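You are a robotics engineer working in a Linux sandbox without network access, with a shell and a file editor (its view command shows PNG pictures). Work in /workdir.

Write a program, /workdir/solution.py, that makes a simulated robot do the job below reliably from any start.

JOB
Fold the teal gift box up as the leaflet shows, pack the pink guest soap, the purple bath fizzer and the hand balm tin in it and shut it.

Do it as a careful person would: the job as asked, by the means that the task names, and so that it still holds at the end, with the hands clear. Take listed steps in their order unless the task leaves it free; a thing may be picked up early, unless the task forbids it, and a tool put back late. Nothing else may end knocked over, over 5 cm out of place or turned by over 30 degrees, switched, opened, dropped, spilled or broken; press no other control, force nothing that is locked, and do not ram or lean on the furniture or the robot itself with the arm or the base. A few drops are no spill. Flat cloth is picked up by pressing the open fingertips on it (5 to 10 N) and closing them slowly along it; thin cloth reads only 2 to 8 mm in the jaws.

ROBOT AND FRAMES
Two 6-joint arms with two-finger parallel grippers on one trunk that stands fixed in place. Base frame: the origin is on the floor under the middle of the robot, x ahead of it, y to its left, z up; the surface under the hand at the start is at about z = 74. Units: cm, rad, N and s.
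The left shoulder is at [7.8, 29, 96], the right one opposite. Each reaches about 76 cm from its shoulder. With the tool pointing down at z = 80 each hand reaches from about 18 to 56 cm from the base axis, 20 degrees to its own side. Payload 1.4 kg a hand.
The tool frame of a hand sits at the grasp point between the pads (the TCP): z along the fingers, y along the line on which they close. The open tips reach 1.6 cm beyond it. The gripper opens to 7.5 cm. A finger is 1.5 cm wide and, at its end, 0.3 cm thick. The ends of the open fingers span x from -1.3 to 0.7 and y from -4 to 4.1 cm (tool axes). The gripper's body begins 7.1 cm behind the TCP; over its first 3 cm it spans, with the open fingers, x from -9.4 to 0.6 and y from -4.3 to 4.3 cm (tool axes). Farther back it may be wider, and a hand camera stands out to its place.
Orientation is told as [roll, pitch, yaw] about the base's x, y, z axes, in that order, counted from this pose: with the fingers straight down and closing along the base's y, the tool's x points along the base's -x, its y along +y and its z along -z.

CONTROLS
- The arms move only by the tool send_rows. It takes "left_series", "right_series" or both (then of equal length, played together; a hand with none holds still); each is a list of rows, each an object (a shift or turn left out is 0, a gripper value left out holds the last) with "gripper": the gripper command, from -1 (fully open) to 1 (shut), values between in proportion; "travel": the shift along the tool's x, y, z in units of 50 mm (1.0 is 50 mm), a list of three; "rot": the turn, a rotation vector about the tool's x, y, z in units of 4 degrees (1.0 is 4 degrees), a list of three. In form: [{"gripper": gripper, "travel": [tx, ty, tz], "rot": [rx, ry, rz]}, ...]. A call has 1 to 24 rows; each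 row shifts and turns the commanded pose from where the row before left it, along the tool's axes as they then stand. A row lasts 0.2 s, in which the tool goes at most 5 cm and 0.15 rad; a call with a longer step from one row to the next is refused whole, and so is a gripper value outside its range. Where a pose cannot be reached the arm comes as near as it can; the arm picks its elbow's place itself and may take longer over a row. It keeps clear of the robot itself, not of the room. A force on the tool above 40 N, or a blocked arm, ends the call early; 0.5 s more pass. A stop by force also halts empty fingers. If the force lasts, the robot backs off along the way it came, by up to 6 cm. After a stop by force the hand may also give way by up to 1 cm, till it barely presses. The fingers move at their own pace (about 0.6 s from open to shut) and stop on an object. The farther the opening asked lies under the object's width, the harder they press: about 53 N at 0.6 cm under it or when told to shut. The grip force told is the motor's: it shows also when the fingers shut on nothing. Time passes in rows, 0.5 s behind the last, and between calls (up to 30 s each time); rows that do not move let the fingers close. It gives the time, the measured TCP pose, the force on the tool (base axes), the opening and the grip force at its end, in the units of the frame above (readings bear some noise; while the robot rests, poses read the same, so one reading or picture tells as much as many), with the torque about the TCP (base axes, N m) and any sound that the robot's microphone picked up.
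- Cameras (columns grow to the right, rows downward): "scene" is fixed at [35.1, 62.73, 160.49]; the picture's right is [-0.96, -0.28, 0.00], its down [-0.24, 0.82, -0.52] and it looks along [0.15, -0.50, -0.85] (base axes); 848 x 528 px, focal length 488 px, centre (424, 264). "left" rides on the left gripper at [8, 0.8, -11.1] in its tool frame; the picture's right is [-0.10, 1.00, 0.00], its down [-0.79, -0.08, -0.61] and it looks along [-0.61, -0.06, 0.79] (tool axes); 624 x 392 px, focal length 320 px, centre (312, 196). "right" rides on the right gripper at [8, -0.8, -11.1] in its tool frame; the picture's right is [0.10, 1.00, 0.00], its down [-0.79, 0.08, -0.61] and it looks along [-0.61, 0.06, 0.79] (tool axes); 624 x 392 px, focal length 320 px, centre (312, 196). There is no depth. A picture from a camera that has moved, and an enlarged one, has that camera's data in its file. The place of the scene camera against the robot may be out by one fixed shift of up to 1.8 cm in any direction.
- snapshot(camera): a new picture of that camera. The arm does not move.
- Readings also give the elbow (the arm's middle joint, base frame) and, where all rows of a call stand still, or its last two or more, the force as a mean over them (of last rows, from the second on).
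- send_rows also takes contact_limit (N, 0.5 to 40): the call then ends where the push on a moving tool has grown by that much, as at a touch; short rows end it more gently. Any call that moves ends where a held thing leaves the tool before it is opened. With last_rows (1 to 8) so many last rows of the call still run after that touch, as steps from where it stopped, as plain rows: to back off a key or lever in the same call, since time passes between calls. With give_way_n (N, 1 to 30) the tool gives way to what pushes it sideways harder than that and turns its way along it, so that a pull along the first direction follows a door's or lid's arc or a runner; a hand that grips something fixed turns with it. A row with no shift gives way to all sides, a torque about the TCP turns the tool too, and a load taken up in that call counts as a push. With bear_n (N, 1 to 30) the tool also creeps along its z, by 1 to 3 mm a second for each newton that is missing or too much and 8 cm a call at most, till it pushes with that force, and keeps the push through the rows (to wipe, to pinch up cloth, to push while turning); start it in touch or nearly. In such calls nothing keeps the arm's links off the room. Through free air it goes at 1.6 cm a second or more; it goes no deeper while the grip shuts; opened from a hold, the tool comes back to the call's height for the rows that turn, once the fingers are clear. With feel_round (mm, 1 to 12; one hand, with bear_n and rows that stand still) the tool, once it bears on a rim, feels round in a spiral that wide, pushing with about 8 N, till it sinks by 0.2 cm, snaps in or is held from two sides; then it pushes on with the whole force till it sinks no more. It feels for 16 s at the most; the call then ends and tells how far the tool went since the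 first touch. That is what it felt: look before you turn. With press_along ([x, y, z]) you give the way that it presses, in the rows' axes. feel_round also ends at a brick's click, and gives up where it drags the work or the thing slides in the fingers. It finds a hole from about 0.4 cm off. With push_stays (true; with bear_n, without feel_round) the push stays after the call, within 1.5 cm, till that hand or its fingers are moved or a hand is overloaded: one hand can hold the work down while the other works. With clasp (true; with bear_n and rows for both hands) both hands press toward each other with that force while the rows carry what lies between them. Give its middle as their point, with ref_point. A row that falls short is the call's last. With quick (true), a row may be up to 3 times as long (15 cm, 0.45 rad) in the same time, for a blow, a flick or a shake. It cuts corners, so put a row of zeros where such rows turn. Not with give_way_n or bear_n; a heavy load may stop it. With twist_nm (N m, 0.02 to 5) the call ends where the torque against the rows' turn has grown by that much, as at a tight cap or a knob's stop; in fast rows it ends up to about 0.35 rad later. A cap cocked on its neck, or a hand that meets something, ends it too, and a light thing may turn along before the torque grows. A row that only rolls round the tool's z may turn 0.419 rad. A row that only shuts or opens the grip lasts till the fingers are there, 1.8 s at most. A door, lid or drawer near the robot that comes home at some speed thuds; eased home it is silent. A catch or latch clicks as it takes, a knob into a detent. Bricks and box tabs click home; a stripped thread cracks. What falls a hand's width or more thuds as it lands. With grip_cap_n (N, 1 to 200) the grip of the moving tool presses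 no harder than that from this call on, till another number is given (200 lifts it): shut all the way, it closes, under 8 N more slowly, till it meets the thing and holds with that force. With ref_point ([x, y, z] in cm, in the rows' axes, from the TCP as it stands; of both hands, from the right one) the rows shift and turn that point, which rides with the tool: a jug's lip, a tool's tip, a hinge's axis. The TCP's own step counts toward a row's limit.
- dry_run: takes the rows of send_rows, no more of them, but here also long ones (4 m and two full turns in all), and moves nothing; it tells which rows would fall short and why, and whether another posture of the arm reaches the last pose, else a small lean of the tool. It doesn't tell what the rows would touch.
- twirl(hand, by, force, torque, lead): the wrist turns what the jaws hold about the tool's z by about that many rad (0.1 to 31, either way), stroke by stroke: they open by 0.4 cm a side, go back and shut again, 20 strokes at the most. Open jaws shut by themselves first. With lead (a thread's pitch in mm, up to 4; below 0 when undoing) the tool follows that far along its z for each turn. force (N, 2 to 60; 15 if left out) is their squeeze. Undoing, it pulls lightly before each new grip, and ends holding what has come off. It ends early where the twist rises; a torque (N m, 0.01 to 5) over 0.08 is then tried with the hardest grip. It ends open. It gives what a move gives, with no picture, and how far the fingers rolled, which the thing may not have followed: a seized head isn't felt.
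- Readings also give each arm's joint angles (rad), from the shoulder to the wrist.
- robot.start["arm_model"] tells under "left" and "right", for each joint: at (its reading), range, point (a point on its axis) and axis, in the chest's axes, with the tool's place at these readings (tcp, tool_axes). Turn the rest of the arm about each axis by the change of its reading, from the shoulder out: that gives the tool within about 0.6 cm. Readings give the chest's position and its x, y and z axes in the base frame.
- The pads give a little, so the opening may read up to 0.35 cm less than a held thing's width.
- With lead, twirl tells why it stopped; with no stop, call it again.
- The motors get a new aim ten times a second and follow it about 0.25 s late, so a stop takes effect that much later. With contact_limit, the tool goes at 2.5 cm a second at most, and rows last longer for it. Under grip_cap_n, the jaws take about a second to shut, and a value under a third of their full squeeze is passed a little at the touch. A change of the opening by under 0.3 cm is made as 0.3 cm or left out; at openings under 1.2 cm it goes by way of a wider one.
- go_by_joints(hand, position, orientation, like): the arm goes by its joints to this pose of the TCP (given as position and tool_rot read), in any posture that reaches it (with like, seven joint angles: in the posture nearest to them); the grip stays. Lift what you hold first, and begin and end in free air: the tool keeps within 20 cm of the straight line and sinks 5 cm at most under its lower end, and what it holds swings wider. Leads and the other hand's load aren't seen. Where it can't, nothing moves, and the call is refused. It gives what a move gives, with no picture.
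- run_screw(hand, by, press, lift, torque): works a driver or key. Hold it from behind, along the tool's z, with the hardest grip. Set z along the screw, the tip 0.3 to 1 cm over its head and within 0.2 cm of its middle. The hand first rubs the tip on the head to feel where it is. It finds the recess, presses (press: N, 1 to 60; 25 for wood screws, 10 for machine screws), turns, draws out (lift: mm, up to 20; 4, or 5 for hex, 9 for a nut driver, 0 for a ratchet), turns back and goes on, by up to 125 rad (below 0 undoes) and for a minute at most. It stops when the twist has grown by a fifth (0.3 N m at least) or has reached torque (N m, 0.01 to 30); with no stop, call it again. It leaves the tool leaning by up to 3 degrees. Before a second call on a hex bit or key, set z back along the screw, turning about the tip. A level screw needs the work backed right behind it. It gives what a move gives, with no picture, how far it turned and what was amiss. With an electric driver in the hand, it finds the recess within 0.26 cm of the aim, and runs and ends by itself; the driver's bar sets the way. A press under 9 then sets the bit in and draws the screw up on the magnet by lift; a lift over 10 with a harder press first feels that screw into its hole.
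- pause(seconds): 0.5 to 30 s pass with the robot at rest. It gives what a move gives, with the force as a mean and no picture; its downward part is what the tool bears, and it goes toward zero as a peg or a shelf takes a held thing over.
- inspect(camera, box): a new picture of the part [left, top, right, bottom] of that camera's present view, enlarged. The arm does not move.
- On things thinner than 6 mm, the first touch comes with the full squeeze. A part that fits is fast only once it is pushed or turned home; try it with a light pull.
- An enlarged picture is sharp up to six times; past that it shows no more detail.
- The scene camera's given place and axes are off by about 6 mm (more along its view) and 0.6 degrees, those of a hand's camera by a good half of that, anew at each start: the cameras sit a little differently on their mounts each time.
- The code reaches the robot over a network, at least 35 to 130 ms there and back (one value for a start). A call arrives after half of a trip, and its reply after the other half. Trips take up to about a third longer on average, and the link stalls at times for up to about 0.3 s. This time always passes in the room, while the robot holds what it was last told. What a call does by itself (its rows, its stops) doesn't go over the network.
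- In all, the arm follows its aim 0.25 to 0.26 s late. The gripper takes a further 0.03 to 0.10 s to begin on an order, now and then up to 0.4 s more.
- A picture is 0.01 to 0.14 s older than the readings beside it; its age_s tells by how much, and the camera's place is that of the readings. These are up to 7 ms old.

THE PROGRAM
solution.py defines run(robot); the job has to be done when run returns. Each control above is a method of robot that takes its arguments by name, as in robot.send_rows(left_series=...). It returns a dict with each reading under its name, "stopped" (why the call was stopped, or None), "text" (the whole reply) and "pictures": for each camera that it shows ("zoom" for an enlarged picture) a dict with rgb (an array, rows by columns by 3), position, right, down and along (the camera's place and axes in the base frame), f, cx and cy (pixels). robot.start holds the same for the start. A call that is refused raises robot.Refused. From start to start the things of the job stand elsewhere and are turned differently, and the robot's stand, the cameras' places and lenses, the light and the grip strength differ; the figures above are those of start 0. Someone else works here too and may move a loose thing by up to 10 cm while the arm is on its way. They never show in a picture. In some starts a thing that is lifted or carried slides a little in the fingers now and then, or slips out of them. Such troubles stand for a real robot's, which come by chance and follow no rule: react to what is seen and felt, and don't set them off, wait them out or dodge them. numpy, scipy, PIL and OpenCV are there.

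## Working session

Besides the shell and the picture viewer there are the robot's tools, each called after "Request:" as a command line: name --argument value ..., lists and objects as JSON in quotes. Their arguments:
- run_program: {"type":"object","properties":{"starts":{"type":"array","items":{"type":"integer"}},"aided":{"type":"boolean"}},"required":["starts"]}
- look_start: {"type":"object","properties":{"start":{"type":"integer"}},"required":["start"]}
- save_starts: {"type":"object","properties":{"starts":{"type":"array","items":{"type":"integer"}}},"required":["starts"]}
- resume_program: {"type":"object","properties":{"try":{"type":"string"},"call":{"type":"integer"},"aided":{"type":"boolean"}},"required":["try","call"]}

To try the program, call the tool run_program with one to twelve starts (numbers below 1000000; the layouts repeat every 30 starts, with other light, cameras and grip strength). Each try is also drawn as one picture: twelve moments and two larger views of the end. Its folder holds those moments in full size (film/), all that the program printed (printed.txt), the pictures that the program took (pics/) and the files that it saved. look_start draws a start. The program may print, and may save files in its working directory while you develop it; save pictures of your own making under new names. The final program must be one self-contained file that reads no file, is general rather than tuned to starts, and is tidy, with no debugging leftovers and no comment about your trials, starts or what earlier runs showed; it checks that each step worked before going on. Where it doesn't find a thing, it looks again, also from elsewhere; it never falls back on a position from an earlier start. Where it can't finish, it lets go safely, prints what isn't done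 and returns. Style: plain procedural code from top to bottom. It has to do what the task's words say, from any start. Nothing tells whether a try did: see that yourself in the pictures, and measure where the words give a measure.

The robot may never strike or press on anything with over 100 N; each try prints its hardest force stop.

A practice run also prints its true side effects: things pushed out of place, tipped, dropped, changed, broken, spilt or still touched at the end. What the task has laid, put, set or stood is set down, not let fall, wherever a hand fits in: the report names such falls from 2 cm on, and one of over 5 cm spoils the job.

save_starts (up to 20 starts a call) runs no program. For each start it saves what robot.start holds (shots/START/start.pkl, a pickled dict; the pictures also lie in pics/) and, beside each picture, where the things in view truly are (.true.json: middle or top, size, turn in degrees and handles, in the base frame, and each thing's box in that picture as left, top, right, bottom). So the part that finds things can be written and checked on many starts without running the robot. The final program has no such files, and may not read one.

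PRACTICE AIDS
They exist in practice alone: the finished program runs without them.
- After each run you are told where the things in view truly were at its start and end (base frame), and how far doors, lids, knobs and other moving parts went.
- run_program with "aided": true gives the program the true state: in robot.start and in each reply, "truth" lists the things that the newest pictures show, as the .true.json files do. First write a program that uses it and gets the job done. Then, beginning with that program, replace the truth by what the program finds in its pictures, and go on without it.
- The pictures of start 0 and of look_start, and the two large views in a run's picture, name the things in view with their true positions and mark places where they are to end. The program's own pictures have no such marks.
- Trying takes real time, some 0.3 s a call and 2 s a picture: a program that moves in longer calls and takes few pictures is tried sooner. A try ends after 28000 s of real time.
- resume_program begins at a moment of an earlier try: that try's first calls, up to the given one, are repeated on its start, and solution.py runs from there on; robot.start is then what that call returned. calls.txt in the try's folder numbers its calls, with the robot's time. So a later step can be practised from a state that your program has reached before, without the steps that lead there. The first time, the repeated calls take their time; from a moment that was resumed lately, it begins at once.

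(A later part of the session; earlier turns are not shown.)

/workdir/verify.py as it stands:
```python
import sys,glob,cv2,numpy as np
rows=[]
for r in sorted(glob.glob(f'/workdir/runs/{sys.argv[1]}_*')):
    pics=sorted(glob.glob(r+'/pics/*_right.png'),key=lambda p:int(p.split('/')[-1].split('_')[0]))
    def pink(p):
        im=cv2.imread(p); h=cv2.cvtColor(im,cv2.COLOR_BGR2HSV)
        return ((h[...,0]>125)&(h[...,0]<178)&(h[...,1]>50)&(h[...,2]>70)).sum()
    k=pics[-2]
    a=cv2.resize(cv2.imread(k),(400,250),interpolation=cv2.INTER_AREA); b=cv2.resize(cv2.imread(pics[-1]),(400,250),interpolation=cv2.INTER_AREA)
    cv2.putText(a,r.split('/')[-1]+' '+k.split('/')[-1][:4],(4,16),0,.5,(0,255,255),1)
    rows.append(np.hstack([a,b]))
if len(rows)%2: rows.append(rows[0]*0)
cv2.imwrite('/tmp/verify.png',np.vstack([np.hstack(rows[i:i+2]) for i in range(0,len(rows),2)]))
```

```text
truly, at the start (base frame, cm): teal gift box middle [48.1, 11.8, 74.1], turned 18.0 degrees; pink guest soap middle [27.8, -25.7, 75.2], turned 158.0 degrees; teal gift box inside top [48.0, 12.0, 74.3], turned 18.0 degrees; purple bath fizzer middle [37.7, -14.0, 75.1], turned -139.0 degrees; hand balm tin middle [62.2, -19.1, 75.0], turned -160.0 degrees; teal gift box left side middle [36.4, 8.0, 74.1], turned to 0.0 degrees (shut 90.0, open 0.0); teal gift box left back ear middle [33.1, 18.2, 74.1], turned to 0.0 degrees (shut 90.0, open 0.0); teal gift box left front ear middle [39.7, -2.2, 74.1], turned to -0.0 degrees (shut 90.0, open 0.0); teal gift box inner wall middle [53.3, -4.1, 74.1], turned to -0.0 degrees (shut 90.0, open 0.0); teal gift box left lid wing middle [30.8, 28.7, 74.1], turned to 0.0 degrees (shut 90.0, open 0.0); teal gift box wall top middle [52.4, -1.3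, 74.1], turned to -0.0 degrees (shut 90.0, open 0.0); teal gift box back wall middle [44.7, 22.1, 74.1], turned to -0.0 degrees (shut 90.0, open 0.0); teal gift box front wall middle [51.5, 1.5, 74.1], turned to -0.0 degrees (shut 90.0, open 0.0); teal gift box lid middle [41.6, 31.9, 74.1], turned to 0.0 degrees (shut 90.0, open 0.0); teal gift box right side middle [59.8, 15.6, 74.1], turned to 0.0 degrees (shut 90.0, open 0.0); teal gift box right front ear middle [63.1, 5.4, 74.1], turned to -0.0 degrees (shut 90.0, open 0.0)
truly, at the end (base frame, cm): teal gift box left lid wing middle [32.2, -6.7, 77.2], turned to 98.7 degrees (shut 90.0, open 0.0); teal gift box left side middle [31.5, -7.2, 76.8], turned to 89.7 degrees (shut 90.0, open 0.0); teal gift box lid middle [41.1, -6.0, 79.2], turned to 94.0 degrees (shut 90.0, open 0.0); teal gift box left back ear middle [34.0, 0.8, 76.8], turned to 89.5 degrees (shut 90.0, open 0.0); teal gift box wall top middle [41.5, -14.5, 79.4], turned to 93.9 degrees (shut 90.0, open 0.0); teal gift box lid flap middle [41.5, -13.7, 76.8], turned to 85.8 degrees (shut 90.0, open 0.0); teal gift box inner wall middle [41.5, -14.2, 76.8], turned to 85.4 degrees (shut 90.0, open 0.0); teal gift box front wall middle [41.5, -14.9, 76.8], turned to 89.5 degrees (shut 90.0, open 0.0); teal gift box back wall middle [40.7, 1.5, 76.8], turned to 87.8 degrees (shut 90.0, open 0.0); teal gift box right side middle [50.8, -6.2, 76.8], turned to 89.8 degrees (shut 90.0, open 0.0)
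truly, parts that move: teal gift box left side turns from 90 (shut) to 0 (open) degrees: 0 at the start, 0 to 161.6 on the way, 89.7 at the end; teal gift box left back ear turns from 90 (shut) to 0 (open) degrees: 0 at the start, -78.9 to 159.6 on the way, 89.5 at the end; teal gift box left front ear turns from 90 (shut) to 0 (open) degrees: -0 at the start, -78.9 to 148.9 on the way, 89.6 at the end; teal gift box inner wall turns from 90 (shut) to 0 (open) degrees: -0 at the start, -0 to 108.5 on the way, 85.4 at the end; teal gift box left lid wing turns from 90 (shut) to 0 (open) degrees: 0 at the start, 0 to 171.8 on the way, 98.7 at the end; teal gift box wall top turns from 90 (shut) to 0 (open) degrees: -0 at the start, -0.1 to 97.7 on the way, 93.9 at the end; teal gift box back wall turns from 90 (shut) to 0 (open) degrees: -0 at the start, -1.9 to 90.5 on the way, 87.8 at the end; teal gift box front wall turns from 90 (shut) to 0 (open) degrees: -0 at the start, -0.9 to 90.5 on the way, 89.5 at the end
The box is folded, packed and shut.

start 474: the program ran to its end; ended at 1014 s after 466 calls; force stops 0; side effects: none; picture: runs/130_start474/film.png
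truly, at the start (base frame, cm): teal gift box middle [37.8, 15.4, 74.1], turned -11.0 degrees; pink guest soap middle [31.9, -9.1, 75.2], turned -78.0 degrees; teal gift box inside top [37.9, 15.6, 74.3], turned -11.0 degrees; purple bath fizzer middle [23.6, -4.3, 75.1], turned 38.0 degrees; hand balm tin middle [47.2, -12.9, 75.0], turned 87.0 degrees; teal gift box left side middle [25.7, 17.7, 74.1], turned to 0.0 degrees (shut 90.0, open 0.0); teal gift box left front ear middle [23.8, 7.1, 74.1], turned to -0.0 degrees (shut 90.0, open 0.0); teal gift box front wall middle [35.9, 4.8, 74.1], turned to -0.0 degrees (shut 90.0, open 0.0); teal gift box wall top middle [35.3, 1.8, 74.1], turned to -0.0 degrees (shut 90.0, open 0.0); teal gift box inner wall middle [34.8, -1.0, 74.1], turned to -0.0 degrees (shut 90.0, open 0.0); teal gift box left back ear middle [27.7, 28.2, 74.1], turned to 0.0 degrees (shut 90.0, open 0.0); teal gift box back wall middle [39.8, 26.1, 74.1], turned to -0.0 degrees (shut 90.0, open 0.0); teal gift box right side middle [50.0, 13.2, 74.1], turned to 0.0 degrees (shut 90.0, open 0.0); teal gift box right front ear middle [48.0, 2.6, 74.1], turned to -0.0 degrees (shut 90.0, open 0.0); teal gift box right back ear middle [51.9, 23.8, 74.1], turned to 0.0 degrees (shut 90.0, open 0.0); teal gift box lid middle [41.7, 36.2, 74.1], turned to 0.0 degrees (shut 90.0, open 0.0)
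truly, at the end (base frame, cm): teal gift box middle [41.0, -5.9, 74.1], turned 2.0 degrees; teal gift box left lid wing middle [32.1, -5.9, 77.1], turned to 98.4 degrees (shut 90.0, open 0.0); teal gift box left side middle [31.4, -6.3, 76.8], turned to 89.7 degrees (shut 90.0, open 0.0); teal gift box lid middle [41.0, -5.2, 79.2], turned to 94.4 degrees (shut 90.0, open 0.0); teal gift box left back ear middle [34.0, 1.6, 76.8], turned to 89.5 degrees (shut 90.0, open 0.0); teal gift box wall top middle [41.4, -13.8, 79.4], turned to 93.5 degrees (shut 90.0, open 0.0); teal gift box inner wall middle [41.4, -13.4, 76.8], turned to 85.7 degrees (shut 90.0, open 0.0); teal gift box lid flap middle [41.3, -12.9, 76.6], turned to 85.4 degrees (shut 90.0, open 0.0); teal gift box front wall middle [41.4, -14.1, 76.8], turned to 89.5 degrees (shut 90.0, open 0.0); teal gift box back wall middle [40.7, 2.3, 76.8], turned to 87.8 degrees (shut 90.0, open 0.0); teal gift box right side middle [50.7, -5.5, 76.8], turned to 89.7 degrees (shut 90.0, open 0.0)
truly, parts that move: teal gift box left side turns from 90 (shut) to 0 (open) degrees: 0 at the start, 0 to 161.6 on the way, 89.7 at the end; teal gift box left front ear turns from 90 (shut) to 0 (open) degrees: -0 at the start, -78.9 to 152.1 on the way, 89.6 at the end; teal gift box front wall turns from 90 (shut) to 0 (open) degrees: -0 at the start, -0.9 to 90.5 on the way, 89.5 at the end; teal gift box wall top turns from 90 (shut) to 0 (open) degrees: -0 at the start, -0.1 to 97.7 on the way, 93.5 at the end; teal gift box inner wall turns from 90 (shut) to 0 (open) degrees: -0 at the start, -0 to 108.5 on the way, 85.7 at the end; teal gift box left back ear turns from 90 (shut) to 0 (open) degrees: 0 at the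 start, -78.9 to 158.1 on the way, 89.5 at the end; teal gift box back wall turns from 90 (shut) to 0 (open) degrees: -0 at the start, -0.8 to 90.5 on the way, 87.8 at the end; teal gift box right side turns from 90 (shut) to 0 (open) degrees: 0 at the start, 0 to 161.6 on the way, 89.7 at the end
The box is folded, packed and shut.
```

```bash
cd /workdir && python3 verify.py 130; cmp solution.py old/clean_130.py && echo same; grep -n "#" solution.py | grep -iv "^[0-9]*:# ---" | grep -i "start \|run \|trial\|debug\|todo"; grep -n "open(\|import " solution.py
```

```text
same
7:import re
9:import numpy as np
10:import cv2
11:from scipy.spatial.transform import Rotation
```

View /tmp/verify.png

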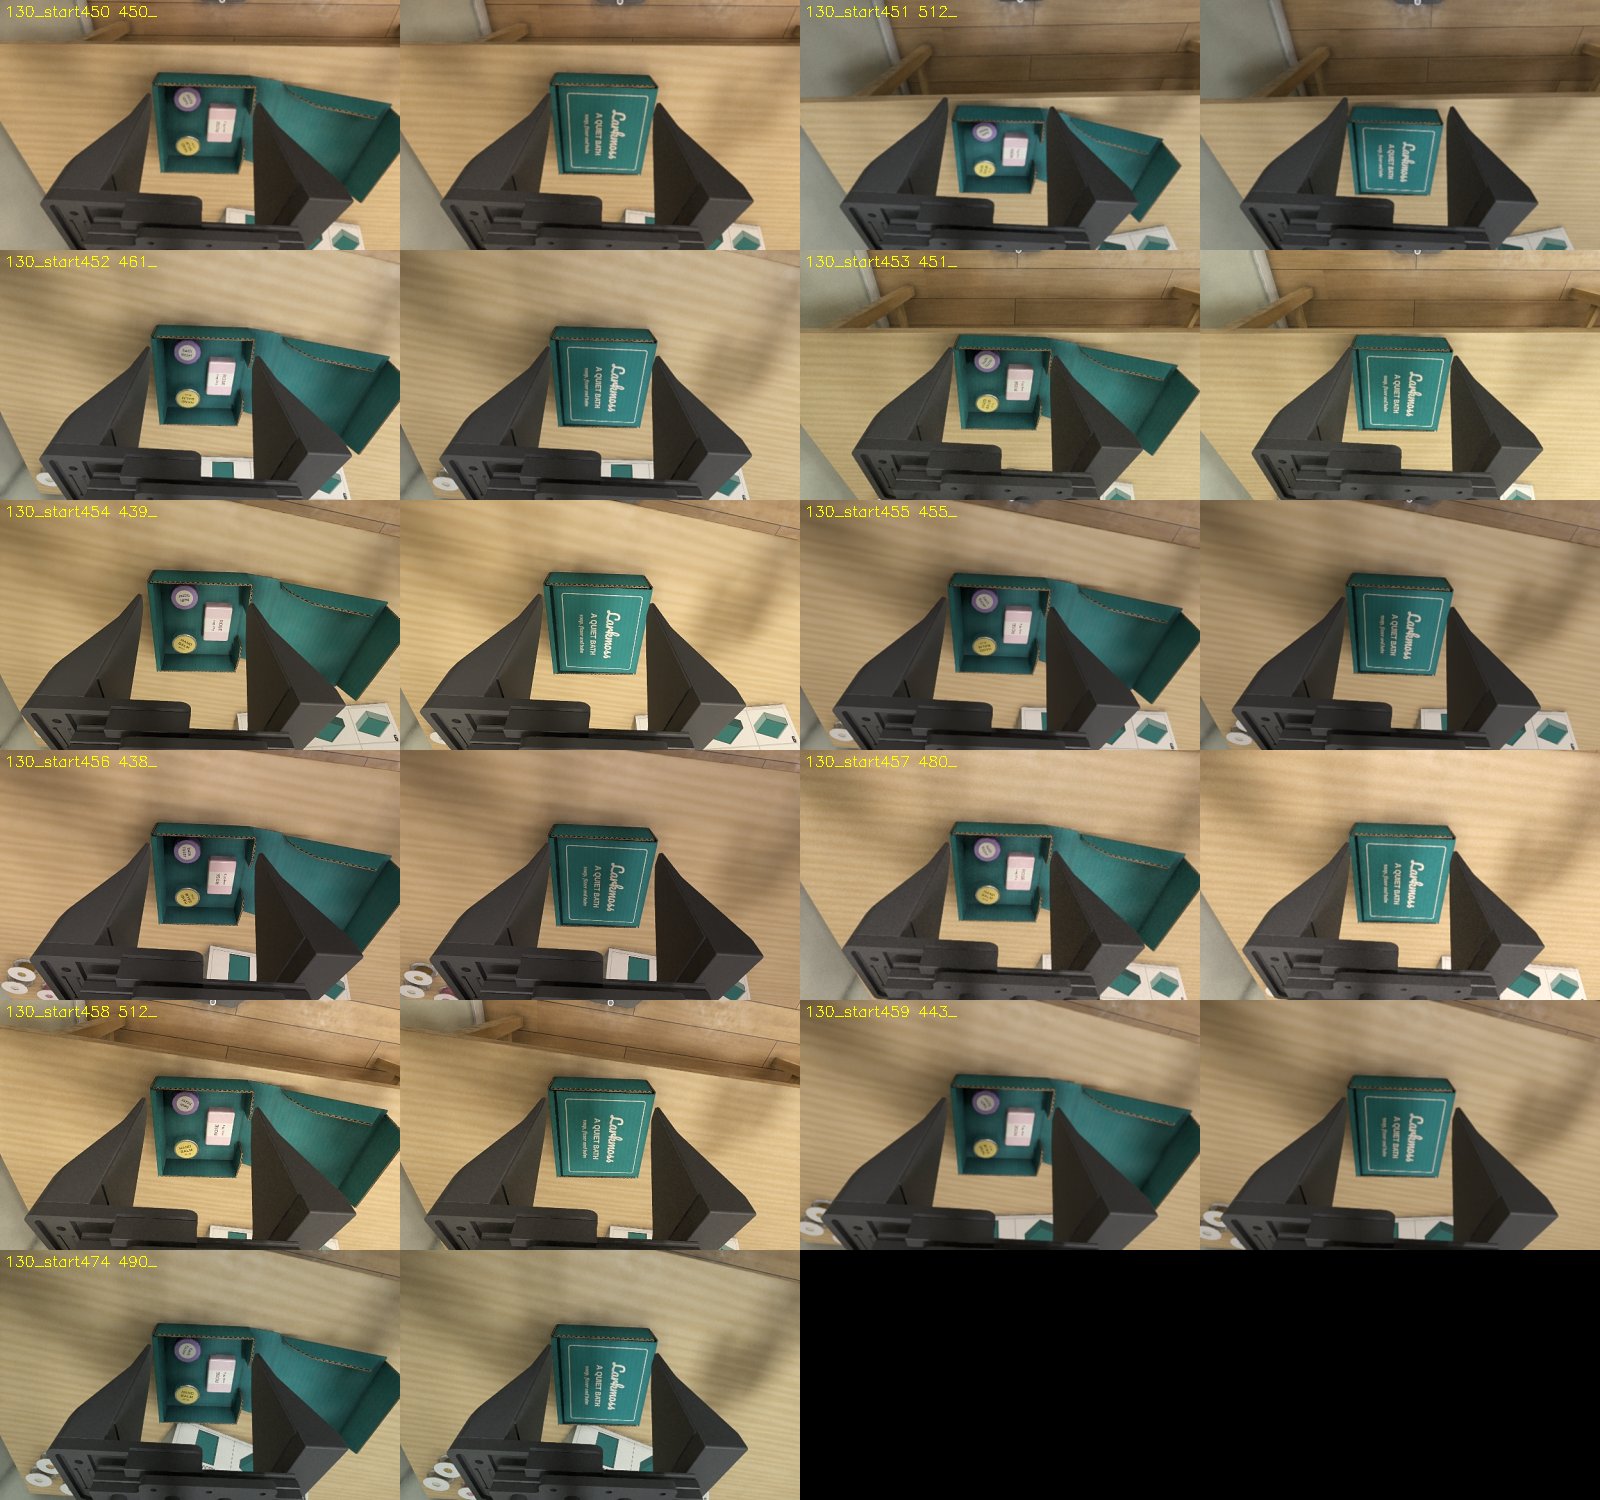

